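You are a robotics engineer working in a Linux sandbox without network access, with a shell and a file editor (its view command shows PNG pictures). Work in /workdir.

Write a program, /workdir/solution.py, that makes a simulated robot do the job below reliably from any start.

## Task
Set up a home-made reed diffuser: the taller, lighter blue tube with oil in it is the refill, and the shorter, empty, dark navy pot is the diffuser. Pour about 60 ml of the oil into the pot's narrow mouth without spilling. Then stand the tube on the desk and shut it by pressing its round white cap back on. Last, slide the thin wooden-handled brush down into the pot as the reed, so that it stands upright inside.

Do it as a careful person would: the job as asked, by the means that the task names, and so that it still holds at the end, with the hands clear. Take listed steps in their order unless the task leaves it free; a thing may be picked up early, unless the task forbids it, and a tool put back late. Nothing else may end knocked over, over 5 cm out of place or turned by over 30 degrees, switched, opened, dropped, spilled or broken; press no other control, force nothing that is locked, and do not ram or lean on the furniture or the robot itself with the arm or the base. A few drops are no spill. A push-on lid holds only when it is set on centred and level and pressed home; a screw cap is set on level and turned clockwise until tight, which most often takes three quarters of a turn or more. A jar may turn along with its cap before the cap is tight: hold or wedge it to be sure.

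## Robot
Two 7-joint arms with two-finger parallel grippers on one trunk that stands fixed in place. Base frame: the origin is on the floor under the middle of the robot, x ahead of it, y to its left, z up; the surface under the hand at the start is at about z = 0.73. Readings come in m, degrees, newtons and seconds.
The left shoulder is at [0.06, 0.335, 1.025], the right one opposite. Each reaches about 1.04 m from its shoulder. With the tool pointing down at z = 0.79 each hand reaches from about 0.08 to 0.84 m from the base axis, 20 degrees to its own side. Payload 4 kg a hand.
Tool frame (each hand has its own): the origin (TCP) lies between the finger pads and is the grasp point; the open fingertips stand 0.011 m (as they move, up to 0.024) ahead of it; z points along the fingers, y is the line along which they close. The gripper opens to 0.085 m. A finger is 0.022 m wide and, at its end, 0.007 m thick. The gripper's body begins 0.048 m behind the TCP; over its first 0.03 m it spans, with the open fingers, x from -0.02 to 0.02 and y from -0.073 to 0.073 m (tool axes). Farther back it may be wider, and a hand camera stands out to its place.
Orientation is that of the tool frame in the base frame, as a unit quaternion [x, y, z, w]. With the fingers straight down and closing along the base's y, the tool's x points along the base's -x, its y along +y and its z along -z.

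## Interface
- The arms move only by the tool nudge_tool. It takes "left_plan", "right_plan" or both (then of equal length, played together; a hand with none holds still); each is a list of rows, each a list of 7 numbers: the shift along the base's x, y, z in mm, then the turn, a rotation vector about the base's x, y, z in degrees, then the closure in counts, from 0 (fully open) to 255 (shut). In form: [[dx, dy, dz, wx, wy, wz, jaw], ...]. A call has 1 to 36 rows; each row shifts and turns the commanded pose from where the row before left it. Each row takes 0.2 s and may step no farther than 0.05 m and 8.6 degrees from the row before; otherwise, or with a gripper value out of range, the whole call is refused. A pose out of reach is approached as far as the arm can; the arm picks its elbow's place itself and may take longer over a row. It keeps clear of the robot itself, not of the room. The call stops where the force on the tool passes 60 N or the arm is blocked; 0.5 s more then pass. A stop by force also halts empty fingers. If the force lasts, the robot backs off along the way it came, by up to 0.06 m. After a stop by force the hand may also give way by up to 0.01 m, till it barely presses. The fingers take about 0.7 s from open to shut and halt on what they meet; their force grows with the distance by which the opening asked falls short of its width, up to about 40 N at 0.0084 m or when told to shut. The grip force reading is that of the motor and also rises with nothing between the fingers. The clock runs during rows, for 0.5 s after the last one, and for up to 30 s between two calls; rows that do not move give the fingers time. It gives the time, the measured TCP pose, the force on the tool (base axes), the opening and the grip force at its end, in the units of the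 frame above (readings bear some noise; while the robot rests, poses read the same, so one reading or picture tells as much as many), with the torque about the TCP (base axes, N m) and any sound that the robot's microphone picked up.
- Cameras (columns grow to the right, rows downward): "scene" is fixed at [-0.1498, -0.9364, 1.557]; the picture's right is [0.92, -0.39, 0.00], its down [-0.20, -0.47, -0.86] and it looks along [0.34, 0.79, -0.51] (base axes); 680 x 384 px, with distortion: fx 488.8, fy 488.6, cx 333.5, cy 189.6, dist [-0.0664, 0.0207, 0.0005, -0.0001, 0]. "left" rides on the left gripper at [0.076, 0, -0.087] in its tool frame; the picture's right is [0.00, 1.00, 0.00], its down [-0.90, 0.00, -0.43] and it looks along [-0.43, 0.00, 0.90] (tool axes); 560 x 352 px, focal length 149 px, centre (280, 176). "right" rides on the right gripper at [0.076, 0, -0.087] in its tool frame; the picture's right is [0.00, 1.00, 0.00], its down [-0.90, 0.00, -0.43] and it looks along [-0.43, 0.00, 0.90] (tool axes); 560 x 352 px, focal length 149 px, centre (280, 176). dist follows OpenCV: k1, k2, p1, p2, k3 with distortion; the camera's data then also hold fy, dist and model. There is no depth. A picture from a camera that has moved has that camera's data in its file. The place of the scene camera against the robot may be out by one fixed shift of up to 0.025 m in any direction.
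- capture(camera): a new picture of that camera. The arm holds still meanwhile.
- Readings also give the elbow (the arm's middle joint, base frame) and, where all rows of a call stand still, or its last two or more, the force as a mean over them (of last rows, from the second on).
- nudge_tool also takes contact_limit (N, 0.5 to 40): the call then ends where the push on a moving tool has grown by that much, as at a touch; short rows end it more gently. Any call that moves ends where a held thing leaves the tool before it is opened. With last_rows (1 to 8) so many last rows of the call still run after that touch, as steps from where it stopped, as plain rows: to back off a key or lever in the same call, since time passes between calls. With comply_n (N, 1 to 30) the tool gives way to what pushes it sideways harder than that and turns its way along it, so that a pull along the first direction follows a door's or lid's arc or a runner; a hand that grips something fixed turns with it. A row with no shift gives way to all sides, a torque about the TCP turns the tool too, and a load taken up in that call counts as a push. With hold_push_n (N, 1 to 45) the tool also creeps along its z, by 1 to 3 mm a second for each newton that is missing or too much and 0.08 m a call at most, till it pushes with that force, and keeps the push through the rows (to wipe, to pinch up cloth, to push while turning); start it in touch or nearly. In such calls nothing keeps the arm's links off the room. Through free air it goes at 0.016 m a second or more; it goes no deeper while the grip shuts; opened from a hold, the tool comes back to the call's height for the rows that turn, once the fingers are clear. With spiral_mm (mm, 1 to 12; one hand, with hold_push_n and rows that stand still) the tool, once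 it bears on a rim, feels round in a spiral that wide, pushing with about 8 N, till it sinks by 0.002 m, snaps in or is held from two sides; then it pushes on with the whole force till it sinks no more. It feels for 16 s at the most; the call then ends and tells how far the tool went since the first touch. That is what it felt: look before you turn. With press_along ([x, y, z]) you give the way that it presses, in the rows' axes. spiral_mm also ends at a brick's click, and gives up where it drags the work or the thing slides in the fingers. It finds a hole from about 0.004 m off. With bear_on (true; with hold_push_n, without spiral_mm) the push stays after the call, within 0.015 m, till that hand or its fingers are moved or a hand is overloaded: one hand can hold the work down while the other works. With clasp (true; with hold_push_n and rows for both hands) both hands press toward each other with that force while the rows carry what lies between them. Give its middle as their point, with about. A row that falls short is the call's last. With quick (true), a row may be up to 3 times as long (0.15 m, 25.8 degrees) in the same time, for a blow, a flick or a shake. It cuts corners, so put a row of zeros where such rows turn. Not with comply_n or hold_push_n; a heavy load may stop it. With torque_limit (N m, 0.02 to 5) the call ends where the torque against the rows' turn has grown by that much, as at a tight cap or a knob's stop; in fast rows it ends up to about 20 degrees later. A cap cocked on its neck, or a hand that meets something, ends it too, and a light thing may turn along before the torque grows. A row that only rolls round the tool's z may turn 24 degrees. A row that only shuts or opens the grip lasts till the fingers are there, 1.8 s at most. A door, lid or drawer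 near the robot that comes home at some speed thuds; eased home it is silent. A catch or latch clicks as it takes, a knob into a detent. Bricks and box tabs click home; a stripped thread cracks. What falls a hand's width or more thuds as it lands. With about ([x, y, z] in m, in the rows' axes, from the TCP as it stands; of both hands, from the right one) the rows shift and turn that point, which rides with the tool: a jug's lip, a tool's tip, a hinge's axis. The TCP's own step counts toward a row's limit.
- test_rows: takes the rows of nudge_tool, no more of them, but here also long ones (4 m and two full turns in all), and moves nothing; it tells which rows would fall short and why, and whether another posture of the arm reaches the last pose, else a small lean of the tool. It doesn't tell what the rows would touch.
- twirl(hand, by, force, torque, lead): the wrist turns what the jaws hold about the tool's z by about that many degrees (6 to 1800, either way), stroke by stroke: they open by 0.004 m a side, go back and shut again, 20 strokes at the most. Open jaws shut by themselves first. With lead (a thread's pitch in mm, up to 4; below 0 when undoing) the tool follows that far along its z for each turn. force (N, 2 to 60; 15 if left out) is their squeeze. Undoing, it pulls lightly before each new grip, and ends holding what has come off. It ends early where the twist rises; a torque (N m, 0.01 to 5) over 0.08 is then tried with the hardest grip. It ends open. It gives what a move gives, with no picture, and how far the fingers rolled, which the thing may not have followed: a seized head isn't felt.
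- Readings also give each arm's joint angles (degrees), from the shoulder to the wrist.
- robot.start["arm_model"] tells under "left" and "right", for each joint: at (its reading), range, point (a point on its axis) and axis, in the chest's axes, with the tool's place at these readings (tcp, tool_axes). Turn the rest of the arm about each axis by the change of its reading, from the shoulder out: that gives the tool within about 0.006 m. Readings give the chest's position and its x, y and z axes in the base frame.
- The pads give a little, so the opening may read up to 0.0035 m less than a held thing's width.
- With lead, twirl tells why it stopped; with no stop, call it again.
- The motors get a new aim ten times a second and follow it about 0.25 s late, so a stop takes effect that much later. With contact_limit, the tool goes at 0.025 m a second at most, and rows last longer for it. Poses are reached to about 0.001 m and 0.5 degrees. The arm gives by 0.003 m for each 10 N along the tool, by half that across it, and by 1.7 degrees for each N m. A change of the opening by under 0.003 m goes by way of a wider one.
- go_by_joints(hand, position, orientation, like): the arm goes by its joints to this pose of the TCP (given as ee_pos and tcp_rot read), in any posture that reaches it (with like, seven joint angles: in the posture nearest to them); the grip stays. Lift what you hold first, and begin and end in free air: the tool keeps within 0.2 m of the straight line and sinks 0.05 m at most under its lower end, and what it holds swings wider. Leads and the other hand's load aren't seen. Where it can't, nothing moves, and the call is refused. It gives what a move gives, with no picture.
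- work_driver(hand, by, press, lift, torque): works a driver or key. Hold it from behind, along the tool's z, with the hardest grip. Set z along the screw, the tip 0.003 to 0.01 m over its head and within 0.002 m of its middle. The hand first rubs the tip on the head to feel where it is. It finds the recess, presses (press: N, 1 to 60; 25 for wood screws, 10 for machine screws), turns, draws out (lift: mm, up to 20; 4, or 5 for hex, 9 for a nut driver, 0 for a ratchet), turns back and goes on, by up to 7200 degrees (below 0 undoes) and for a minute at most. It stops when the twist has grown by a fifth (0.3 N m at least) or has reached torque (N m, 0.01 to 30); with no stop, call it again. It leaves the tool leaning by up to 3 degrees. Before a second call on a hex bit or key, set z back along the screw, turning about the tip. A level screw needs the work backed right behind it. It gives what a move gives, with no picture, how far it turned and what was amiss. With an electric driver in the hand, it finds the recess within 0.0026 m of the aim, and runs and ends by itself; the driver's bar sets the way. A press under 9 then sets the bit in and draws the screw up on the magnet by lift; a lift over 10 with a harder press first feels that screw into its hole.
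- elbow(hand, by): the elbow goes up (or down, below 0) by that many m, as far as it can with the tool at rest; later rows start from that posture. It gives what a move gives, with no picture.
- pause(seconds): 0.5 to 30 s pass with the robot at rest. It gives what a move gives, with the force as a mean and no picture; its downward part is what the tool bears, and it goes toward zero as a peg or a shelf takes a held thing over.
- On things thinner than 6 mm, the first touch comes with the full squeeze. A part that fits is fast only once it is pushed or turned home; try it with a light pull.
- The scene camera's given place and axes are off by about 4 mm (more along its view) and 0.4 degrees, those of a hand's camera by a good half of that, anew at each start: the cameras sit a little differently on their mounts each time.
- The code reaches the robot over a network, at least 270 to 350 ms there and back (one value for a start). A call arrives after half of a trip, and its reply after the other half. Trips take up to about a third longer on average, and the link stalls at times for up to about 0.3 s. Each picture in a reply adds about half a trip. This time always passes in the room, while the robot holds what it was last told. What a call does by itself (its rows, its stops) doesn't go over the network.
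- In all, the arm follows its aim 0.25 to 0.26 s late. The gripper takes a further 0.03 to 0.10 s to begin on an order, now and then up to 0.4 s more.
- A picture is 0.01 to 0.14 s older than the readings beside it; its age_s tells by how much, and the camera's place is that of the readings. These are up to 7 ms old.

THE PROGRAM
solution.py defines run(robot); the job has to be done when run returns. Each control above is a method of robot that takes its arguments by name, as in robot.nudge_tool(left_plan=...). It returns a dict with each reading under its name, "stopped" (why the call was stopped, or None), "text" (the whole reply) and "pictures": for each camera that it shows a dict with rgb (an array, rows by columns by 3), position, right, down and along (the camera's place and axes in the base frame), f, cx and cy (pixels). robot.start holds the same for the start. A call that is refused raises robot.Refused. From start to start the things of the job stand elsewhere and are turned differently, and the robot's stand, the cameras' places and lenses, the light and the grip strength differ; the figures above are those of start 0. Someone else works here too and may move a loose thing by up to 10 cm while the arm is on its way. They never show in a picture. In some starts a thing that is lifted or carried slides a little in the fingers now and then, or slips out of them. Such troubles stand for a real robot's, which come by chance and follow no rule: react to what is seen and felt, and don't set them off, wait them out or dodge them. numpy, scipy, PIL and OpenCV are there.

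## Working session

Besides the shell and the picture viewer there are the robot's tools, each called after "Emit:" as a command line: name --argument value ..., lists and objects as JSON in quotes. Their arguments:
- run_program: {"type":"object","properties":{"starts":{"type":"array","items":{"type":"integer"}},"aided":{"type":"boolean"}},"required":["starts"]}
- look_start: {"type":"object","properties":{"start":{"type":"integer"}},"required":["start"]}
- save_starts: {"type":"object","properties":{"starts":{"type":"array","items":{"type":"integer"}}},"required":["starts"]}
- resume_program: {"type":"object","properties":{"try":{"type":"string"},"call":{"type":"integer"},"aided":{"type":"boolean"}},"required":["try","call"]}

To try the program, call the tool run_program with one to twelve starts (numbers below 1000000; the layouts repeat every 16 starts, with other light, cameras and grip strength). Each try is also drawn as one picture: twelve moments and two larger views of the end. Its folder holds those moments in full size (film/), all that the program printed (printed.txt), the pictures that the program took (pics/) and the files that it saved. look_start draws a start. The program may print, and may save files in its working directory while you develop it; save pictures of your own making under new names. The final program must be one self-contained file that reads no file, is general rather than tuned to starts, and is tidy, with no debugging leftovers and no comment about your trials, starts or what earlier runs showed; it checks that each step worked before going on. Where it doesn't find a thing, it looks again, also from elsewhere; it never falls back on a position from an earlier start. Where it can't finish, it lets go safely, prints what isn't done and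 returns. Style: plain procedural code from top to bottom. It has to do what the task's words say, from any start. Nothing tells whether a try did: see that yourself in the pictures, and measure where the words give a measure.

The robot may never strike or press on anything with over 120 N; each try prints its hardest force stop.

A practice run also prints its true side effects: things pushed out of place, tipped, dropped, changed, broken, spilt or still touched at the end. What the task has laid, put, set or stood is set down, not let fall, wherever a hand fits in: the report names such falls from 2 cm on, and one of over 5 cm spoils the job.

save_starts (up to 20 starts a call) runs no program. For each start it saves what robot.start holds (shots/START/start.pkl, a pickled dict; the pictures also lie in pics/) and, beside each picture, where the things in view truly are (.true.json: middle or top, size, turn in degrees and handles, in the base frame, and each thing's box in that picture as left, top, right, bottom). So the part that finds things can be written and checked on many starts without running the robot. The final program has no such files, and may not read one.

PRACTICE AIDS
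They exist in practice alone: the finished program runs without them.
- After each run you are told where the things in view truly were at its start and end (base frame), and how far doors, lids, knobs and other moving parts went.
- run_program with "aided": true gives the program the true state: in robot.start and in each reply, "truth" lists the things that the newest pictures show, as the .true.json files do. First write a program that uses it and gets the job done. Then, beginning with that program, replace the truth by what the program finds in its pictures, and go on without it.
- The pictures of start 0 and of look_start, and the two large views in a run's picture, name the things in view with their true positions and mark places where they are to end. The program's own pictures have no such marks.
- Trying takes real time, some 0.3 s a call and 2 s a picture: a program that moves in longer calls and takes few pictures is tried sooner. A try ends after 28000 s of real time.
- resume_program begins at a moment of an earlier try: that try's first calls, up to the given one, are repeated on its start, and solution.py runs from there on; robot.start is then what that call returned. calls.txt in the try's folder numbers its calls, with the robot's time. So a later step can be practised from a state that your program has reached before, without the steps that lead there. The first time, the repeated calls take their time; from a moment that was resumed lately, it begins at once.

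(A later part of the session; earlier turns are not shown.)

```bash
cd /workdir && cat dev/p2.py
```

```text
# ---------------------------------------------------------------- moving the hand at work

def order(job, control, **arguments):
    """Calls one of the robot's controls and keeps its readings. Tells whether the call was stopped."""
    try:
        job.now = getattr(job.robot, control)(**arguments)
    except job.robot.Refused as refusal:
        raise Trouble(f"the robot refused a move ({refusal})") from None
    job.heard += str(job.now.get("heard", ""))
    return job.now["stopped"]


def reading(job, name):
    return np.array(job.now[f"{job.hand}_{name}"])


def tool_now(job):
    return Rotation.from_quat(reading(job, "tcp_rot")).as_matrix()


def pose_now(job):
    _, y, z = tool_now(job).T
    ahead = np.cross(UP, y)
    return np.r_[reading(job, "ee_pos"), np.degrees([np.arctan2(ahead[1], ahead[0]), np.arctan2(-z[2], z @ ahead)])]


def look(job):
    raw = job.robot.capture(camera=job.hand)["pictures"][job.hand]
    return prepare(raw, reading(job, "ee_pos"), tool_now(job))


def plan_through(job, poses):
    """The argument of nudge_tool that leads through the poses, a row for each.

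    A turn within the play of the joints is left out, as it would only shake the tool.
    """
    shifts = np.diff([reading(job, "ee_pos"), *poses[:, :3]], axis=0) * 1000
    tools = Rotation.from_matrix([tool_now(job), *tool_axes(poses)])
    turns = (tools[1:] * tools[:-1].inv()).as_rotvec(degrees=True)
    turns *= np.linalg.norm(turns, axis=1).sum() > 0.6
    return {f"{job.hand}_plan": [[*row, job.jaw[job.hand]] for row in np.c_[shifts, turns].tolist()]}


def glide(job, path, speed, turning, **limits):
    """Eases through the poses at about speed (m/s) and turning (degrees/s). Tells whether it was stopped."""
    path = np.array([pose_now(job), *path])
    path[:, 3] = np.unwrap(path[:, 3], period=360)
    legs = np.diff(path, axis=0)
    seconds = np.maximum(np.linalg.norm(legs[:, :3], axis=1) / speed, np.linalg.norm(legs[:, 3:], axis=1) / turning)
    marks = np.r_[0, np.cumsum(seconds + 1e-6)]
    calls = int(np.ceil(marks[-1] / 6.8))
    share = np.linspace(0, 1, int(np.ceil(marks[-1] / calls / 0.2)) + 2)[1:]
    for call in range(calls):
        stations = (call + share ** 2 * (3 - 2 * share)) * marks[-1] / calls
        if order(job, "nudge_tool", **plan_through(job, along_path(path, marks, stations)), **limits):
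            return True
    return False


def shortfall(job, pose):
    return pose[:3] - reading(job, "ee_pos")


def move(job, *path, speed=0.12, turning=25, **limits):
    """Follows the poses, and makes sure of the last."""
    for poses in (path, path[-1:]):
        if glide(job, poses, speed, turning, **limits):
            raise Trouble("the hand was stopped on its way")
        if np.linalg.norm(shortfall(job, path[-1])) < 0.006:
            return
    raise Trouble("the arm fell short of its aim")


def creep(job, *path):
    """Moves among the things, slowly enough to stop at a touch."""
    move(job, *path, speed=0.03, turning=12, contact_limit=1.0)


def feel(job, pose, speed, force=3):
    """Moves toward the pose until something is touched. Tells whether it was."""
    return glide(job, [pose], speed, 12, contact_limit=force)


def set_jaw(job, opening):
    job.jaw[job.hand] = round(255 * (1 - opening / OPEN))
    order(job, "nudge_tool", **{f"{job.hand}_plan": [[0] * 6 + [job.jaw[job.hand]]] * 3})


def swing_to(job, pose, angles=(0, 20, 0, 80, 0, 80, 0)):
    """Goes by the joints to a pose high over the desk, in the posture nearest to the angles."""
    pose = np.array(pose, float)
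    if order(job, "go_by_joints", hand=job.hand, position=pose[:3].tolist(), like=[float(a) for a in angles],
             orientation=Rotation.from_matrix(tool_axes(pose)).as_quat().tolist()):
        raise Trouble(f"a move was stopped ({job.now['stopped']})")


# ---------------------------------------------------------------- looking over the desk

def survey(job, *needed):
    """Finds the things with both hand cameras, from further viewpoints if need be, and maps the clutter."""
    job.views, found = [], set()
    for x, y, heading in VIEWPOINTS:
        for job.hand in sorted(SIDE, key=lambda hand: SIDE[hand] * job.now[f"{hand}_ee_pos"][1]):
            swing_to(job, (x, SIDE[job.hand] * y, DESK + HIGH, SIDE[job.hand] * heading, 90))
            job.views.append(look(job))
        if len(job.views) < 4:
            continue
        for name in job.loose:
            place, score = search(job.views, name)
            if score > 0.5:
                job.places[name] = place
                found.add(name)
        if found.issuperset(needed):
            job.clutter = clutter_distances(job)
            return
    raise Trouble(f"the {' and the '.join(sorted(set(needed) - found))} could not be found")


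def look_again(job, name):
    """Finds a thing anew from close by, as someone may have moved it. Returns the picture."""
    pic = look(job)
    place, score = search([pic], name, job.places[name], (0.04, 0.04))
    if score < 0.45 or np.linalg.norm(place[:2] - job.places[name][:2]) > 0.015:
        raise Trouble(f"the {name} is not where it was")
    job.places[name] = place
    return pic


def posts(job, names):
    """Upright cylinders (x, y, radius, height) that cover the named things."""
    cover = []
    for name in job.places.keys() & names:
        place = job.places[name]
        if name == "brush":
            cover += [(*(place + step * level(place[2]))[:2], 0.011, 0.01) for step in span(0.09, 0.015)]
        else:
            cover.append((*place, RADIUS["cap"], HEIGHT[name] + 0.015 * (name == "tube")))
    return cover


def distances(points, cylinders):
    """How far each point is from the nearest cylinder."""
    nearest = np.full(points.shape[:-1], np.inf)
    for x, y, radius, height in cylinders:
        out, over = np.hypot(points[..., 0] - x, points[..., 1] - y) - radius, points[..., 2] - DESK - height
        nearest = np.minimum(nearest, np.where((out > 0) & (over > 0), np.hypot(out, over), np.maximum(out, over)))
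    return nearest


def seen_empty(job, points):
    """Whether a picture of the survey shows the bare desk through each point."""
    return np.max([sample(pic, pic.white, points) for pic in job.views], 0) > 0.5


def clutter_distances(job):
    """For each cell of the space over the desk, how far it is from anything that is not a thing of the job."""
    cells = CORNER + CELL * np.moveaxis(np.indices((70, 120, 30)), 0, -1)
    empty = seen_empty(job, cells)
    past_edge = np.cumsum(empty[..., :1], 0) > 2
    filled = np.logical_and.accumulate(~empty, 2) & past_edge
    filled &= (cells[..., 2] < DESK + 0.15) | (cells[..., 0] > 0.72)
    filled &= distances(cells[..., :1, :], posts(job, job.places)) > 0.03
    return distance_transform_edt(~filled) * CELL


# ---------------------------------------------------------------- choosing a hand and a way

def hand_balls(opening):
    """Balls (x, y, z, radius in the tool frame) that cover the fingers, the camera, the hand and the wrist."""
    half = opening / 2
    paired = [(0, half + 0.004, 0.008, 0.012), (0, half + 0.01, -0.02, 0.015), (0, half + 0.013, -0.045, 0.02),
              (0, 0.045, -0.075, 0.026), (0.081, 0.01, -0.097, 0.021), (0.06, 0.025, -0.18, 0.03)]
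    middle = [(0, 0, -0.08, 0.03), (0, 0, -0.11, 0.04), (-0.04, 0, -0.1, 0.032), (0, 0, -0.15, 0.047),
              (0, 0, -0.2, 0.048), (0, 0, -0.25, 0.048), (0, 0, -0.31, 0.06)]
    return np.vstack([paired, np.multiply(paired, [1, -1, 1, 1]), middle])


def crowding(job, path, balls, handled):
    """A cost that grows as the balls, led along the path, come near anything but the handled things."""
    poses = along_path(path, range(len(path)), np.arange(0, len(path) - 0.99, 0.1))
    centres = poses[:, None, :3] + balls[:, :3] @ np.swapaxes(tool_axes(poses), 1, 2)
    things = distances(centres, TRUNK + posts(job, job.places.keys() - handled))
    desk = np.where(balls[:, 2] < -0.07, centres[..., 2] - DESK, 1)
    clutter = map_coordinates(job.clutter, np.moveaxis((centres - CORNER) / CELL, 2, 0), order=1, mode="nearest")
    rooms = [(gap - balls[:, 3]).min() for gap in (things, desk, clutter)]
    return float(np.dot([20, 20, 5], np.exp(-np.array(rooms) / [0.006, 0.008, 0.012])))


def arm_at(job, hand, angles):
    """For each row of joint angles: the TCP, the tool's axes, and a point on each joint and its axis."""
    model = job.arms[hand]
    turn = np.tile(np.transpose(job.now["chest axes"]), (len(angles), 1, 1))
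    shift, points, axes = np.array(job.now["chest position"]), [], []
    for point, axis, change in zip(model["point"], unit(np.array(model["axis"])), (angles - model["at"]).T):
        points.append(shift + turn @ point)
        axes.append(turn @ axis)
        turn = turn @ Rotation.from_rotvec(change[:, None] * axis, degrees=True).as_matrix()
        shift = points[-1] - turn @ point
    return shift + turn @ model["tcp"], turn @ np.transpose(model["tool_axes"]), np.stack(points, 1), np.stack(axes, 1)


def step_toward(job, hand, angles, poses):
    """The joint angles after the least motion toward the poses; also the miss and the elbow's height before it."""
    tcp, tool, points, axes = arm_at(job, hand, angles)
    miss = np.c_[poses[:, :3] - tcp, np.cross(tool, tool_axes(poses), axis=1).sum(2) / 2]
    levers = np.concatenate([np.cross(axes, tcp[:, None] - points), axes], 2)
    step = levers @ np.linalg.solve(np.swapaxes(levers, 1, 2) @ levers + 1e-4 * np.eye(6), miss[..., None])
    step = np.degrees(step[..., 0])
    step /= np.maximum(np.abs(step).max(1, keepdims=True) / 25, 1)
    return angles + step, np.linalg.norm(miss, axis=1), points[:, 3, 2]


def strain(job, hand, paths):
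    """For each path, the best posture to begin it in, and a cost for how awkward it then is for the arm."""
    seeds = [(swivel, 20, swivel, 90, roll, 60, -roll) for swivel, roll in grid([-60, 0, 60], [-90, 0, 90])]
    angles, tries = np.tile(seeds, (len(paths), 1)), np.repeat(paths, len(seeds), 0)
    for _ in range(20):
        angles = step_toward(job, hand, angles, tries[:, 0])[0]
    first = angles = (angles + 180) % 360 - 180
    low, high = np.transpose(job.arms[hand]["range"])
    worst, travel = np.zeros((2, len(tries)))
    for leg in range(paths.shape[1] - 1):
        for share in (0.17, 0.33, 0.5, 0.67, 0.83, 1, 1, 1):
            before = angles
            angles, miss, elbow = step_toward(job, hand, angles, (1 - share) * tries[:, leg] + share * tries[:, leg + 1])
            margin = np.maximum(np.minimum(angles - low, high - angles).min(1), -10)
            worst = np.maximum(worst, 10 * np.exp(-margin / 5) + np.exp((DESK + 0.35 - elbow) / 0.07))
            travel += np.linalg.norm(angles - before, axis=1)
        worst += 100 * (miss > 0.003)
    costs = (worst + travel / 500).reshape(len(paths), -1)
    return first.reshape(len(paths), -1, 7)[np.arange(len(paths)), costs.argmin(1)], costs.min(1)


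def ranked(job, ways):
    """Each way with each hand as (cost, hand, first posture, way), the best first."""
    paths = np.array([way.path for way in ways])
    paths[..., 3] = np.unwrap(paths[..., 3], period=360)
    return sorted(((cost + way.cost, hand, angles, way) for hand in SIDE
                   for angles, cost, way in zip(*strain(job, hand, paths), ways)), key=lambda choice: choice[0])


def set_out(job, ways):
    """Parks one arm and brings the other to the beginning of the best way that it can follow. Returns that way."""
    for cost, hand, angles, way in ranked(job, ways)[:8]:
        if cost > 60:
            break
        job.hand = "left" if hand == "right" else "right"
        swing_to(job, (0.4, SIDE[job.hand] * 0.58, DESK + HIGH, 0, 90))
        job.hand = hand
        try:
            swing_to(job, way.path[0], angles)
        except Trouble:
            continue
        if "every row is in reach" in job.robot.test_rows(**plan_through(job, np.array(way.path)))["text"]:
            return way
    raise Trouble("neither hand has a clear way")
```

```bash
cd /workdir && cat dev/p3.py; cat dev/shim.py; cat dev/build.sh; cat dev/lg.sh
```

```text
# ---------------------------------------------------------------- taking hold and letting go

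def approach(grasp):
    """The poses that lead to a grasp: high up, above all things, just short of it, and the grasp."""
    short = shifted(grasp, -0.055 * tool_axes(grasp)[:, 2])
    return [at_height(short, HIGH), at_height(short, CLEAR), short, grasp]


def take(job, name, point, widths, lift):
    """Shuts the fingers on a thing whose outline has its origin at point, and notes how it lies in them."""
    opening = float(reading(job, "grip_width"))
    set_jaw(job, 0)
    here = pose_now(job)
    job.load = SimpleNamespace(name=name, place=point, rest=here, lift=lift, opening=min(opening, OPEN), widths=widths,
                               offset=(point - here[:3]) @ tool_now(job), pitch=here[4], sunk=0.0)
    pic = check_load(job)
    job.load.sunk = 0.0
    return pic


def holding(job):
    return job.load.widths[0] < reading(job, "grip_width") < job.load.widths[1]


def load_axes(job):
    """The held thing's own ahead, left and up, in the tool frame."""
    return tool_axes(np.array([0, 0, 0, 0, job.load.pitch])).T


def check_load(job):
    """Measures how the held thing lies in the fingers now, as it may slide. Returns the picture.

    The load's offset is where its outline is in the tool frame; its pitch is that of the tool at which it
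    is level as it was on the desk.
    """
    load = job.load
    if not holding(job):
        raise Trouble(f"the {load.name} is not in the fingers")
    pic, axes, fits = look(job), load_axes(job), []
    for drop in (0, 0.034) if load.name == "tube" else (0,):
        origin = pic.tcp + pic.tool @ (load.offset - drop * axes[:, 2])
        values, support = fit_outline(pic, outline_of(load.name), origin, pic.tool @ axes, (0.012, 0.005, 0.018, 8),
                                      CONTRAST[load.name])
        fits.append((values - [0, 0, drop, 0], support))
    values, support = max(fits, key=lambda fit: fit[1])
    if support < 0.6:
        raise Trouble(f"the {load.name} has slipped in the fingers")
    load.offset = load.offset + axes @ values[:3]
    load.pitch -= values[3]
    load.sunk -= values[2]
    if abs(load.sunk) > 0.02 or abs(load.pitch - load.rest[4]) > 15:
        raise Trouble(f"the {load.name} has slid too far in the fingers")
    return pic


def load_place(job):
    return reading(job, "ee_pos") + tool_now(job) @ job.load.offset


def put_down(job):
    """Sets the held thing down gently at its resting place; a tube that has slid down to the desk, right there."""
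    load, here = job.load, pose_now(job)
    if load.name == "tube" and load_place(job)[2] < DESK + HEIGHT["tube"] + 0.007:
        rest = pose_for(load_place(job), here[3], load.pitch, load.offset)
        move(job, shifted(here, 0.004 * UP), shifted(rest, 0.006 * UP), speed=0.02, turning=8)
    else:
        rest = pose_for(load.place, load.rest[3], load.pitch, load.offset)
        over = shifted(rest, load.lift * UP)
        move(job, at_height(here, max(here[2], over[2]) - DESK), speed=0.06)
        move(job, over, shifted(rest, 0.025 * UP), speed=0.08)
    if not feel(job, shifted(rest, -0.015 * UP), 0.009):
        raise Trouble(f"the {load.name} did not meet the desk")


def let_go(job):
    """Opens the fingers and draws the hand back and up."""
    if job.load:
        opening, job.load = job.load.opening, None
        set_jaw(job, opening)
    if pose_now(job)[2] < DESK + CLEAR - 0.01:
        move(job, approach(pose_now(job))[2], speed=0.05)
    move(job, at_height(pose_now(job), HIGH))
    set_jaw(job, OPEN)


# ---------------------------------------------------------------- pouring

def tilt_for(kept):
    """The tilt at which the tube can keep just so many ml."""
    tilts, bore = np.arange(0, 90, 0.1), BORE["tube"]
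    across = span(bore, bore / 100)
    depths = HEIGHT["tube"] - FLOOR - np.outer(np.tan(np.radians(tilts)), bore - across)
    volumes = np.maximum(depths, 0) @ (2 * np.sqrt(np.abs(bore ** 2 - across ** 2))) * bore / 100 * 1e6
    return np.interp(-kept, -volumes, tilts)


def pouring_pose(mouth, heading, tilt, load, back=0.004):
    """The pose that holds the tilted tube with its lip low over the pot, so far back from the mouth's middle."""
    angle, ahead = np.radians(tilt), level(heading)
    height = max(0.009 + 0.022 / max(np.tan(angle), 0.7), CARRY + HEIGHT["tube"] * np.cos(angle) - HEIGHT["pot"])
    rim = mouth + height * UP - back * ahead - RADIUS["tube"] * (np.cos(angle) * ahead - np.sin(angle) * UP)
    return pose_for(rim, heading, load.pitch + tilt, load.offset)


def carrying_pose(place, heading, load):
    return pose_for(above(place, CARRY + HEIGHT["tube"]), heading, load.pitch, load.offset)


def beside(pot, heading):
    """Where the tube is tilted and righted."""
    return above(pot, 0) - 0.1 * level(heading)


def tube_grasp(place, heading):
    return pose_for(above(place, HEIGHT["tube"] - TUBE_GRIP), heading, TUBE_PITCH)


def bare_share(job, spots):
    """How much of the ground round each spot is bare desk once the tube is lifted."""
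    feet = spots[..., None, :] + 0.035 * spokes(12)
    return (seen_empty(job, feet) | (np.linalg.norm(feet[..., :2] - job.places["tube"], axis=-1) < 0.05)).mean(-1)


def place_for_tube(job):
    """A bare spot near the tube's own that leaves the hand room at the other things."""
    tube = above(job.places["tube"], 0)
    spots = tube + np.vstack([np.zeros(3), 0.02 * spokes(16), 0.038 * spokes(16)])
    costs = 0.05 * np.linalg.norm(spots - tube, axis=1) ** 2 + (bare_share(job, spots) < 1)
    for name in job.places.keys() - {"tube"}:
        place = job.places[name]
        busy = above(place, 0) + (0.09 * level(place[2]) if name == "brush" else 0)
        costs += np.maximum(0.115 - np.linalg.norm(spots - busy, axis=1), 0) ** 2
    return spots[costs.argmin()]


def ways_to_pour(job, spot):
    """The ways to take the tube from the side, pour from it and stand it on the spot."""
    pot, axis = job.places["pot"], tool_axes(np.array([0, 0, 0, 0, TUBE_PITCH]))[2]
    load = SimpleNamespace(offset=TUBE_GRIP * axis, pitch=TUBE_PITCH)
    loaded = np.vstack([hand_balls(0.05), [(*((TUBE_GRIP - depth) * axis), RADIUS["tube"])
                                           for depth in np.linspace(0, HEIGHT["tube"] - 0.02, 5)]])
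    for heading in span(135, 15):
        reach, leave = approach(tube_grasp(job.places["tube"], heading)), approach(tube_grasp(spot, heading))
        cost = sum(crowding(job, path, hand_balls(OPEN), {"tube"}) for path in (reach, leave))
        for toward in heading + span(90, 22.5):
            carry = [carrying_pose(place, turn, load) for place, turn
                     in ((job.places["tube"], heading), (beside(pot, toward), toward), (spot, heading))]
            tip = [carry[1], *(pouring_pose(above(pot, HEIGHT["pot"]), toward, tilt, load) for tilt in (38, 78))]
            yield SimpleNamespace(
                path=[reach[0], *reach[2:], *tip, *carry[1:], leave[-1]], heading=heading, toward=toward,
                cost=cost + crowding(job, carry, loaded, {"tube"}) + crowding(job, tip, loaded, {"tube", "pot"})
                + 2 * (1 - bare_share(job, beside(pot, toward))))


def carry_tube(job, place, heading):
    """Carries the tube upright in short legs; after each, sees that it is still held and the pot has stayed."""
    start, end = np.r_[load_place(job)[:2], pose_now(job)[3]], np.r_[place[:2], heading]
    end[2] = start[2] + (heading - start[2] + 180) % 360 - 180
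    for station in np.linspace(start, end, int(np.linalg.norm((end - start)[:2]) / 0.08) + 2):
        creep(job, carrying_pose(station, station[2], job.load), speed=0.03, force=1.1)
        pic = check_load(job)
        mouth = project(pic, above(job.places["pot"], HEIGHT["pot"] - 0.01) + 0.6 * RADIUS["pot"] * spokes(12))
        lip = project(pic, load_place(job) + RADIUS["tube"] * level_axes(pic)[:, 0])
        in_view = np.all((mouth > 0) & (mouth < [2 * pic.centre[0], lip[1]]))
        if in_view and pixels(pic.dark, mouth).mean() < 0.4:
            raise Trouble("the pot is not where it was")


def oil_in_tube(job, pic):
    return measure_oil(pic, "tube", load_place(job), pic.tool @ load_axes(job))


def tip_out(job, heading):
    """Tilts the tube by stages until it can hold only what it is to keep, and rights it again.

    Returns how many ml have gone over by now, as far as the levels in the pot and in the tube show it.
    """
    load, mouth = job.load, above(job.places["pot"], HEIGHT["pot"])
    dry = tilt_for(job.oil) - 8
    tilts = [dry]
    try:
        move(job, pouring_pose(mouth, heading, 25, load, 0.052), speed=0.04, turning=10)
        mouth = measure_top(check_load(job), "pot", mouth)
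        move(job, pouring_pose(mouth, heading, dry, load), speed=0.03, turning=8)
        for share in (1 / 3, 2 / 3, 0.95, 1):
            mouth = measure_top(check_load(job), "pot", mouth)
            stage = np.linspace(tilts[-1], tilt_for(job.oil + share * (job.keep - job.oil)), 6)
            tilts.extend(stage[1:])
            move(job, *(pouring_pose(mouth, heading, tilt, load) for tilt in stage[1:]),
                 speed=0.02, turning=max(np.ptp(stage) / 5, 0.8))
        order(job, "pause", seconds=4)
    finally:
        if len(tilts) > 1:
            move(job, *(pouring_pose(mouth, heading, tilt, load) for tilt in tilts[::-1]), turning=12)
            order(job, "pause", seconds=2)
            move(job, pouring_pose(mouth, heading, dry - 3, load, 0.026), speed=0.03)
            pic = look(job)
        move(job, carrying_pose(beside(mouth, heading), heading, load), speed=0.04, turning=12)
    in_pot = measure_oil(pic, "pot", measure_top(pic, "pot", mouth), level_axes(pic))
    in_tube = oil_in_tube(job, check_load(job))
    return [amount for amount in (in_pot, in_tube and job.oil - in_tube) if amount is not None]


def pour_oil(job):
    survey(job, "tube", "pot")
    if job.oil is None:
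        job.spot = place_for_tube(job)
    way = set_out(job, list(ways_to_pour(job, job.spot)))
    move(job, at_height(way.path[0], CLEAR))
    look_again(job, "tube")
    rim = above(job.places["tube"], HEIGHT["tube"])
    for stage in (2, 3):
        creep(job, approach(tube_grasp(rim, way.heading))[stage])
        rim = measure_top(look(job), "tube", rim)
    pic = take(job, "tube", rim, (0.042, 0.052), CARRY)
    job.load.place = np.r_[job.spot[:2], rim[2]]
    if job.oil is None:
        job.oil = oil_in_tube(job, pic)
        if job.oil is None:
            raise Trouble("the oil in the tube could not be made out")
        job.keep = job.oil - DOSE
    move(job, shifted(pose_now(job), CARRY * UP), speed=0.04)
    check_load(job)
    if not job.poured:
        carry_tube(job, beside(job.places["pot"], way.toward), way.toward)
    while not job.poured:
        missing = DOSE - max(tip_out(job, way.toward), default=DOSE)
        job.poured = missing < 5
        if job.keep < job.oil - DOSE - 15 and not job.poured:
            raise Trouble("too little oil has come out")
        job.keep -= min(missing, 10)
    carry_tube(job, job.spot, way.heading)
    put_down(job)
    let_go(job)


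# ---------------------------------------------------------------- capping

def cap_grasp(cap, heading, pitch):
    return pose_for(above(cap, 0.012), heading, pitch, (0, 0, 0.013))


def camera_over(place, heading, height=CLEAR):
    """The pose, fingers down, from which the camera looks straight down on a place."""
    return pose_for(above(place, height), heading, 90, (0.076, 0, 0))


def ways_to_cap(job):
    """The ways to take the cap from above and set it on the tube."""
    tube = job.places["tube"]
    for heading, pitch in grid(np.arange(-180, 180, 15), [90, 75, 60]):
        reach = approach(cap_grasp(job.places["cap"], heading, pitch))
        press = approach(shifted(cap_grasp(tube, heading, pitch), (HEIGHT["tube"] - CAP_SEAT) * UP))
        yield SimpleNamespace(
            path=[*reach, reach[1], camera_over(tube, heading), *press[2:]], heading=heading, pitch=pitch,
            cost=crowding(job, reach, hand_balls(CAP_OPENING), {"cap"}) + (90 - pitch) / 10
            + crowding(job, press, hand_balls(CAP_OPENING), {"cap", "tube"}))


def seat_cap(job, rim, heading):
    """Lowers the cap, centred and level, until it sinks over the rim; if it lands on the rim, tries next to it."""
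    load = job.load
    for shift in [np.zeros(3), np.zeros(3), *(0.0018 * spokes(6))]:
        move(job, pose_for(rim + shift + (HEIGHT["cap"] + 0.014) * UP, heading, load.pitch, load.offset), speed=0.05)
        check_load(job)
        on_rim = pose_for(rim + shift + HEIGHT["cap"] * UP, heading, load.pitch, load.offset)
        for height, gain in ((0.009, 1), (0.006, 1 / 2), (0.003, 1 / 3)):
            move(job, shifted(pose_now(job), shortfall(job, on_rim) * [gain, gain, 1] + height * UP), speed=0.02)
        below = shifted(pose_now(job), (shortfall(job, on_rim)[2] - CAP_SEAT - 0.006) * UP)
        if feel(job, below, 0.004) and shortfall(job, on_rim)[2] > CAP_SEAT / 2:
            return
        move(job, shifted(pose_now(job), 0.012 * UP), speed=0.02)
    raise Trouble("the cap does not go onto the tube")


def press_cap(job, rim, heading):
    """Lets go of the seated cap and presses on its middle with the shut fingertips."""
    job.load = None
    set_jaw(job, CAP_OPENING)
    top = pose_for(rim + (HEIGHT["cap"] - CAP_SEAT) * UP, heading, 90, (0, 0, 0.024))
    move(job, shifted(pose_now(job), 0.025 * UP), shifted(top, 0.014 * UP), speed=0.04)
    set_jaw(job, 0)
    if not feel(job, shifted(top, -0.01 * UP), 0.006):
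        raise Trouble("the cap is not on the tube")
    order(job, "nudge_tool", **{f"{job.hand}_plan": [[0] * 6 + [job.jaw[job.hand]]] * 12}, hold_push_n=30)
    move(job, shifted(top, 0.025 * UP), speed=0.03)
    set_jaw(job, CAP_OPENING)


def cap_tube(job):
    survey(job, "cap", "tube")
    way = set_out(job, list(ways_to_cap(job)))
    set_jaw(job, CAP_OPENING)
    move(job, way.path[1])
    look_again(job, "cap")
    creep(job, approach(cap_grasp(job.places["cap"], way.heading, way.pitch))[2])
    top = measure_top(look_again(job, "cap"), "cap", above(job.places["cap"], HEIGHT["cap"]))
    grasp = cap_grasp(top, way.heading, way.pitch)
    creep(job, grasp)
    take(job, "cap", top, (0.05, 0.06), CLEAR - 0.025)
    move(job, shifted(grasp, 0.03 * UP), speed=0.04)
    check_load(job)
    move(job, *approach(grasp)[2:0:-1])
    move(job, camera_over(job.places["tube"], way.heading))
    rim = measure_top(check_load(job), "tube", above(job.places["tube"], HEIGHT["tube"]))
    job.heard = ""
    seat_cap(job, rim, way.heading)
    press_cap(job, rim, way.heading)
    if "snap" not in job.heard:
        raise Trouble("the cap did not snap on")
    job.loose.remove("cap")
    del job.places["cap"]
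    let_go(job)


# ---------------------------------------------------------------- the reed

def brush_grasp(brush, pitch):
    """The grasp just behind the ferrule, with the camera over the bristles."""
    return pose_for(above(brush, BRUSH_AXIS) + BRUSH_GRIP * level(brush[2]), brush[2], pitch, (0, 0, 0.021))


def reed_pose(tip, heading, lean, load):
    """The pose that holds the brush with the tip of its handle at a point, leaning toward the hand."""
    axis = np.cos(np.radians(lean)) * UP - np.sin(np.radians(lean)) * level(heading)
    return pose_for(tip + BRUSH_HALF * axis, heading, load.pitch - 90 - lean, load.offset)


def ways_to_reed(job):
    """The ways to take the brush from above, turn it upright and lower it into the pot."""
    brush, pot = job.places["brush"], job.places["pot"]
    for pitch in (80, 85, 90, 95, 100, 105, 110):
        reach = approach(brush_grasp(brush, pitch))
        load = SimpleNamespace(offset=(above(brush, BRUSH_AXIS) - reach[-1][:3]) @ tool_axes(reach[-1]), pitch=pitch)
        cost = crowding(job, reach, hand_balls(BRUSH_OPENING), {"brush"}) + abs(pitch - 90) / 30
        for heading in span(135, 15):
            leave = approach(reed_pose(above(pot, FLOOR), heading, REED_LEAN, load))
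            lower = [at_height(leave[-1], TURNING), leave[-1], leave[2], leave[0]]
            yield SimpleNamespace(path=[*reach, reach[1], camera_over(pot, heading), *lower], heading=heading,
                                  pitch=pitch, cost=cost + crowding(job, lower, hand_balls(0.05), {"brush", "pot"}))


def stand_reed(job):
    survey(job, "brush", "pot")
    way = set_out(job, list(ways_to_reed(job)))
    set_jaw(job, BRUSH_OPENING)
    move(job, way.path[1])
    look_again(job, "brush")
    creep(job, approach(brush_grasp(job.places["brush"], way.pitch))[2])
    look_again(job, "brush")
    grasp = brush_grasp(job.places["brush"], way.pitch)
    creep(job, shifted(grasp, 0.008 * UP))
    if not feel(job, shifted(grasp, -0.01 * UP), speed=0.006) or pose_now(job)[2] > grasp[2] + 0.004:
        raise Trouble("the fingers did not reach the desk beside the brush")
    grasp[2] = pose_now(job)[2] + 0.0025
    move(job, grasp, speed=0.01)
    take(job, "brush", above(job.places["brush"], BRUSH_AXIS), (0.007, 0.022), TURNING)
    load = job.load
    move(job, shifted(grasp, 0.03 * UP), speed=0.04)
    check_load(job)
    move(job, *approach(grasp)[2:0:-1])
    move(job, camera_over(job.places["pot"], way.heading))
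    mouth = measure_top(check_load(job), "pot", above(job.places["pot"], HEIGHT["pot"]))
    entry = reed_pose(mouth + 0.015 * UP, way.heading, 0, load)
    move(job, at_height(pose_now(job), TURNING - 0.05), at_height(entry, TURNING))
    check_load(job)
    creep(job, entry, reed_pose(above(mouth, FLOOR + 0.02), way.heading, 0, load))
    check_load(job)
    foot = above(mouth, FLOOR) - 0.009 * level(way.heading)
    creep(job, reed_pose(foot + 0.012 * UP, way.heading, REED_LEAN, load))
    if not feel(job, reed_pose(foot - 0.012 * UP, way.heading, REED_LEAN, load), 0.006, 1):
        raise Trouble("the brush did not meet the pot's floor")
    look(job)
    let_go(job)
    look(job)


# ---------------------------------------------------------------- the job

def make_safe(job):
    """After trouble: sets down what is held, lets go and gets clear, as far as each of these works."""
    for action in ([check_load, put_down] if job.load and holding(job) else []) + [let_go]:
        try:
            action(job)
        except Trouble as trouble:
            print(f"While getting clear, {trouble}.")


def run(robot):
    job = SimpleNamespace(robot=robot, now=robot.start, arms=robot.start["arm_model"], hand="right", heard="",
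                          jaw={"left": 0, "right": 0}, loose=["tube", "pot", "cap", "brush"], places={},
                          views=[], clutter=None, load=None, spot=None, oil=None, poured=False)
    steps = [(pour_oil, "pouring the oil and standing the tube on the desk"), (cap_tube, "capping the tube"),
             (stand_reed, "standing the brush in the pot")]
    for index, (step, title) in enumerate(steps):
        for _ in range(ATTEMPTS):
            try:
                step(job)
                break
            except Trouble as trouble:
                print(f"While {title}, {trouble}.")
                make_safe(job)
        else:
            print("Not done:", "; ".join(title for _, title in steps[index:]))
            return


# ======== development logging only
import pickle as _pk, time as _tm
np.set_printoptions(precision=1, suppress=True, linewidth=200)
_L = dict(n=0, T={}, calls=0, fits=[], log=open('log.txt', 'w'))
_print = print
def _log(*a): _print(*a, file=_L['log'], flush=True)
def print(*a):
    _log('!!!!', *a); _print(*a); _L.setdefault('said', []).append(a)
    if _L['said'].count(a) >= 3 and 'sli' not in a[0]: raise SystemError('same trouble thrice')
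class _Robot:
    def __init__(s, r): s.r = r; s.start = r.start; s.Refused = r.Refused
    def __getattr__(s, k):
        def call(**a):
            r = getattr(s.r, k)(**a); _L['calls'] += 1
            if k == 'capture':
                _L['raw'] = r['pictures']; _L['T'] = {t['name']: t for t in r.get('truth') or [] if 'centre' in t}
            elif k == 'test_rows': _log('   test_rows', r['text'][:300])
            else:
                j = _L['job']; old = j.now; j.now = r; p = pose_now(j); h = j.hand; j.now = old
                _log('  c%d t%.0f %s %s' % (_L['calls'], r['time_s'], k[:5], h[0]), np.r_[p[:3]*1000, p[3:]], 'w%.1f' % (r[h+'_grip_width']*1000), 'F', r.get(h+'_mean force', r[h+'_wrist_force']),
                     'q', [round(v) for v in r[h+'_joint angles']], r.get('heard') or '', ('STOP ' + r['stopped'][:90]) if r['stopped'] else '')
            return r
        return call
def _wrap(name, after):
    f = globals()[name]
    def g(*a, **k):
        if a and hasattr(a[0], 'robot'): _L['job'] = a[0]
        t = _tm.process_time(); r = f(*a, **k); after(r, _tm.process_time() - t, *a); return r
    globals()[name] = g
_N = {'tube': 'ball tube', 'pot': 'brush pot', 'cap': 'ball tube cap', 'brush': 'dusting brush'}
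def _true(n):
    t = _L['T'].get(_N[n]); return '' if not t else 'TRUE %s tilt %s' % (t['centre'], t.get('tilt'))
def _look(r, t, job):
    _L['n'] += 1; r.n = _L['n']
    _pk.dump(dict(pictures=_L['raw'], truth=list(_L['T'].values()), now={k: v for k, v in job.now.items() if k != 'pictures'}, hand=job.hand), open('s%d.pkl' % r.n, 'wb'))
    _log('  pic', r.n)
def _fit(r, t, pic, outline, origin, axes, leeway, *a):
    _L['fits'].append((pic.n, outline, origin, axes, leeway, r)); _pk.dump(_L['fits'], open('fits.pkl', 'wb'))
    _log('     fit%d pic%d' % (len(_L['fits']) - 1, pic.n), r[0]*[1000, 1000, 1000, 1], 'sup %.2f cpu %.1f' % (r[1], t))
_wrap('order', lambda *a: None); _wrap('look', _look); _wrap('fit_outline', _fit)
_wrap('search', lambda r, t, pics, n, *a: _log('     search', n, r[0][:2]*1000, r[0][2:], '%.2f' % r[1], _true(n)))
_wrap('measure_top', lambda r, t, pic, n, *a: _log('     top', n, r*1000, _true(n)))
_wrap('measure_oil', lambda r, t, pic, n, *a: _log('     OIL', n, r))
_wrap('check_load', lambda r, t, j, *a: _log('     load', j.load.name, j.load.offset*1000, 'pitch %.1f sunk %.1f tilt %.1f' % (j.load.pitch, j.load.sunk*1000, pose_now(j)[4] - j.load.pitch), 'at', (r.tcp + r.tool @ j.load.offset)*1000, _true(j.load.name)))
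_wrap('ranked', lambda r, t, *a: [_log('  WAY %.2f (room %.2f)' % (c, w.cost), h, q, {k: float(v) for k, v in vars(w).items() if k not in ('path', 'cost')}, 'cpu %.1f' % t) for c, h, q, w in r[:2]])
_run = run
def run(robot): _run(_Robot(robot))
#!/bin/sh
# build.sh [dev]
cd /workdir; cat dev/p1.py dev/p2.py dev/p3.py > dev/sol.py; cp dev/sol.py solution.py
[ "$1" = dev ] && cat dev/shim.py >> solution.py
python -c "import ast;ast.parse(open('solution.py').read())"; wc -l solution.py
#!/bin/sh
# lg.sh run [from-pattern] [n]
grep -A${3:-2000} -m1 -- "${2:-.}" /workdir/runs/$1/log.txt | grep -v " pic [0-9]*$" | sed 's/ q \[[^]]*\]//; s/ cpu [0-9.]*//; s/  */ /g; s/stopped in //; s/(.* hand): the force.*//' | cut -c1-150
```

```bash
cd /workdir && sed -i 's/creep(job, carrying_pose(station, station\[2\], job.load), speed=0.03, force=1.1)/creep(job, carrying_pose(station, station[2], job.load))/' dev/p3.py && grep -n "creep(\|feel(\|settle" dev/p3.py && dev/build.sh dev
```

```text
73:    if not feel(job, shifted(rest, -0.015 * UP), 0.009):
162:        creep(job, carrying_pose(station, station[2], job.load))
215:        creep(job, approach(tube_grasp(rim, way.heading))[stage])
272:        if feel(job, below, 0.004) and shortfall(job, on_rim)[2] > CAP_SEAT / 2:
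285:    if not feel(job, shifted(top, -0.01 * UP), 0.006):
298:    creep(job, approach(cap_grasp(job.places["cap"], way.heading, way.pitch))[2])
301:    creep(job, grasp)
351:    creep(job, approach(brush_grasp(job.places["brush"], way.pitch))[2])
354:    creep(job, shifted(grasp, 0.008 * UP))
355:    if not feel(job, shifted(grasp, -0.01 * UP), speed=0.006) or pose_now(job)[2] > grasp[2] + 0.004:
369:    creep(job, entry, reed_pose(above(mouth, FLOOR + 0.02), way.heading, 0, load))
372:    creep(job, reed_pose(foot + 0.012 * UP, way.heading, REED_LEAN, load))
373:    if not feel(job, reed_pose(foot - 0.012 * UP, way.heading, REED_LEAN, load), 0.006, 1):
1040 solution.py
```

Emit:
run_program --starts '[2,0,5,19]' --aided true

```text
start 2: the program ran to its end; ended at 320 s after 136 calls; force stops 0; side effects: none; picture: runs/017_start2/film.png
truly, at the start (base frame, m): ball tube middle [0.437, -0.057, 0.797], turned -86.0 degrees; brush pot middle [0.485, 0.196, 0.785], turned -75.0 degrees; dusting brush middle [0.45, -0.222, 0.734], turned -180.0 degrees; brush pot top [0.485, 0.196, 0.736], turned -75.0 degrees; ball tube cap middle [0.4, -0.15, 0.741], turned 180.0 degrees; table tennis ball middle [0.62, -0.115, 0.754], turned -15.0 degrees; table tennis ball middle [0.635, -0.18, 0.754], turned 179.0 degrees; sponge middle [0.595, 0.13, 0.746]
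truly, at the end (base frame, m): ball tube middle [0.443, -0.021, 0.797], turned -85.0 degrees; brush pot middle [0.485, 0.196, 0.785], turned -75.0 degrees; dusting brush middle [0.47, 0.195, 0.828], turned 88.0 degrees; brush pot top [0.485, 0.196, 0.736], turned -75.0 degrees; ball tube cap middle [0.443, -0.021, 0.868], turned -180.0 degrees; sponge middle [0.595, 0.13, 0.746]; mug middle [0.62, 0.3, 0.777], turned -140.0 degrees

start 0: the program ran to its end; ended at 360 s after 150 calls; force stops 0; side effects: none; picture: runs/017_start0/film.png
truly, at the start (base frame, m): ball tube middle [0.44, -0.068, 0.797], turned 120.0 degrees; brush pot middle [0.303, 0.355, 0.785], turned -98.0 degrees; dusting brush middle [0.4, -0.222, 0.734], turned -180.0 degrees; brush pot top [0.303, 0.355, 0.736], turned -98.0 degrees; ball tube cap middle [0.35, -0.15, 0.741], turned 180.0 degrees; table tennis ball middle [0.57, -0.115, 0.754], turned -15.0 degrees; table tennis ball middle [0.585, -0.18, 0.754], turned 179.0 degrees; table tennis ball middle [0.598, -0.07, 0.754], turned -112.0 degrees; ball tray middle [0.61, -0.13, 0.746], turned 180.0 degrees; table tennis ball middle [0.64, -0.125, 0.754], turned 82.0 degrees; cracked ball middle [0.646, -0.197, 0.751], turned -83.0 degrees; table tennis ball middle [0.65, -0.065, 0.754], turned 151.0 degrees; usb stick middle [0.586, -0.325, 0.734], turned -110.0 degrees; plastic tub middle [0.817, 0.012, 0.956], turned 180.0 degrees; mug middle [0.57, 0.3, 0.777], turned -140.0 degrees
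truly, at the end (base frame, m): ball tube middle [0.473, -0.041, 0.797], turned 127.0 degrees; brush pot middle [0.303, 0.355, 0.785], turned -98.0 degrees; dusting brush middle [0.301, 0.337, 0.832], turned 171.0 degrees; brush pot top [0.303, 0.355, 0.736], turned -98.0 degrees; ball tube cap middle [0.473, -0.041, 0.869], turned -180.0 degrees; mug middle [0.57, 0.3, 0.777], turned -140.0 degrees
truly, parts that move: top pedestal drawer slides from 0 (shut) to 455 (open) mm: 0 at the start, 0 to 0 on the way, 0 at the end

start 5: the program ran to its end; ended at 562 s after 232 calls; force stops 0; side effects: none; picture: runs/017_start5/film.png
truly, at the start (base frame, m): ball tube middle [0.417, -0.045, 0.797], turned -155.0 degrees; brush pot middle [0.52, 0.017, 0.785], turned 85.0 degrees; dusting brush middle [0.4, -0.222, 0.734], turned -180.0 degrees; brush pot top [0.52, 0.017, 0.736], turned 85.0 degrees; ball tube cap middle [0.35, -0.15, 0.741], turned 180.0 degrees; sponge middle [0.545, 0.13, 0.746]; table tennis ball middle [0.585, -0.18, 0.754], turned 179.0 degrees; table tennis ball middle [0.57, -0.115, 0.754], turned -15.0 degrees; table tennis ball middle [0.598, -0.07, 0.754], turned -112.0 degrees; plastic tub middle [0.817, 0.012, 0.956], turned -180.0 degrees; cracked ball middle [0.646, -0.197, 0.751], turned -83.0 degrees; ball tray middle [0.61, -0.13, 0.746], turned -180.0 degrees; usb stick middle [0.586, -0.325, 0.734], turned -110.0 degrees; table tennis ball middle [0.64, -0.125, 0.754], turned 82.0 degrees; mug middle [0.57, 0.3, 0.777], turned -140.0 degrees; table tennis ball middle [0.65, -0.065, 0.754], turned 151.0 degrees
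truly, at the end (base frame, m): ball tube middle [0.405, -0.009, 0.797], turned -157.0 degrees; brush pot middle [0.52, 0.017, 0.785], turned 85.0 degrees; dusting brush middle [0.517, 0.031, 0.828], turned -173.0 degrees; brush pot top [0.52, 0.017, 0.736], turned 85.0 degrees; ball tube cap middle [0.405, -0.009, 0.868], turned 180.0 degrees; plastic tub middle [0.817, 0.012, 0.956], turned -180.0 degrees; table tennis ball middle [0.57, -0.115, 0.754], turned -15.0 degrees; table tennis ball middle [0.598, -0.07, 0.754], turned -112.0 degrees; table tennis ball middle [0.585, -0.18, 0.754], turned 179.0 degrees; table tennis ball middle [0.64, -0.125, 0.754], turned 82.0 degrees; table tennis ball middle [0.65, -0.065, 0.754], turned 151.0 degrees; ball tray middle [0.61, -0.13, 0.746], turned -180.0 degrees; cracked ball middle [0.646, -0.197, 0.751], turned -83.0 degrees; wooden riser middle [0.817, 0.012, 0.809], turned -180.0 degrees; sponge middle [0.545, 0.13, 0.746]; usb stick middle [0.586, -0.325, 0.734], turned -110.0 degrees
While pouring the oil and standing the tube on the desk, the pot is not where it was.
While pouring the oil and standing the tube on the desk, the tube has slid too far in the fingers.
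While getting clear, the tube has slid too far in the fingers.
While standing the brush in the pot, the brush has slipped in the fingers.

start 19: the program ran to its end; ended at 941 s after 362 calls; force stops 0; side effects: none; picture: runs/017_start19/film.png
truly, at the start (base frame, m): ball tube middle [0.485, -0.064, 0.797], turned -47.0 degrees; brush pot middle [0.393, 0.196, 0.785], turned 116.0 degrees; dusting brush middle [0.4, -0.222, 0.734], turned -180.0 degrees; brush pot top [0.393, 0.196, 0.736], turned 116.0 degrees; ball tube cap middle [0.35, -0.15, 0.741], turned 180.0 degrees; table tennis ball middle [0.57, -0.115, 0.754], turned -15.0 degrees; table tennis ball middle [0.585, -0.18, 0.754], turned 179.0 degrees; table tennis ball middle [0.598, -0.07, 0.754], turned -112.0 degrees; table tennis ball middle [0.64, -0.125, 0.754], turned 82.0 degrees; ball tray middle [0.61, -0.13, 0.746], turned 180.0 degrees; cracked ball middle [0.646, -0.197, 0.751], turned -83.0 degrees
truly, at the end (base frame, m): ball tube middle [0.492, -0.045, 0.797], turned -52.0 degrees; brush pot middle [0.392, 0.196, 0.785], turned 117.0 degrees; dusting brush middle [0.398, -0.232, 0.738], turned -89.0 degrees; brush pot top [0.392, 0.196, 0.736], turned 117.0 degrees; ball tube cap middle [0.492, -0.045, 0.869], turned -179.0 degrees; table tennis ball middle [0.57, -0.115, 0.754], turned -15.0 degrees; table tennis ball middle [0.585, -0.18, 0.754], turned 179.0 degrees; table tennis ball middle [0.598, -0.07, 0.754], turned -112.0 degrees; ball tray middle [0.61, -0.13, 0.746], turned 180.0 degrees; table tennis ball middle [0.64, -0.125, 0.754], turned 82.0 degrees; cracked ball middle [0.646, -0.197, 0.751], turned -83.0 degrees; usb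 stick middle [0.586, -0.325, 0.734], turned -110.0 degrees; table tennis ball middle [0.65, -0.065, 0.754], turned 151.0 degrees
truly, parts that move: top pedestal drawer slides from 0 (shut) to 455 (open) mm: 0 at the start, 0 to 0 on the way, 0 at the end
While standing the brush in the pot, the hand was stopped on its way.
While getting clear, the brush has slipped in the fingers.
While standing the brush in the pot, the brush has slipped in the fingers.
While getting clear, the brush has slipped in the fingers.
While getting clear, the brush did not meet the desk.
While standing the brush in the pot, the brush has slipped in the fingers.
While getting clear, the brush has slipped in the fingers.
While standing the brush in the pot, the brush has slipped in the fingers.
While getting clear, the brush has slipped in the fingers.
While standing the brush in the pot, the brush has slipped in the fingers.
While getting clear, the brush has slipped in the fingers.
While standing the brush in the pot, the brush has slipped in the fingers.
While getting clear, the brush has slipped in the fingers.
While standing the brush in the pot, the brush has slipped in the fingers.
While getting clear, the brush has slipped in the fingers.
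Not done: standing the brush in the pot
```

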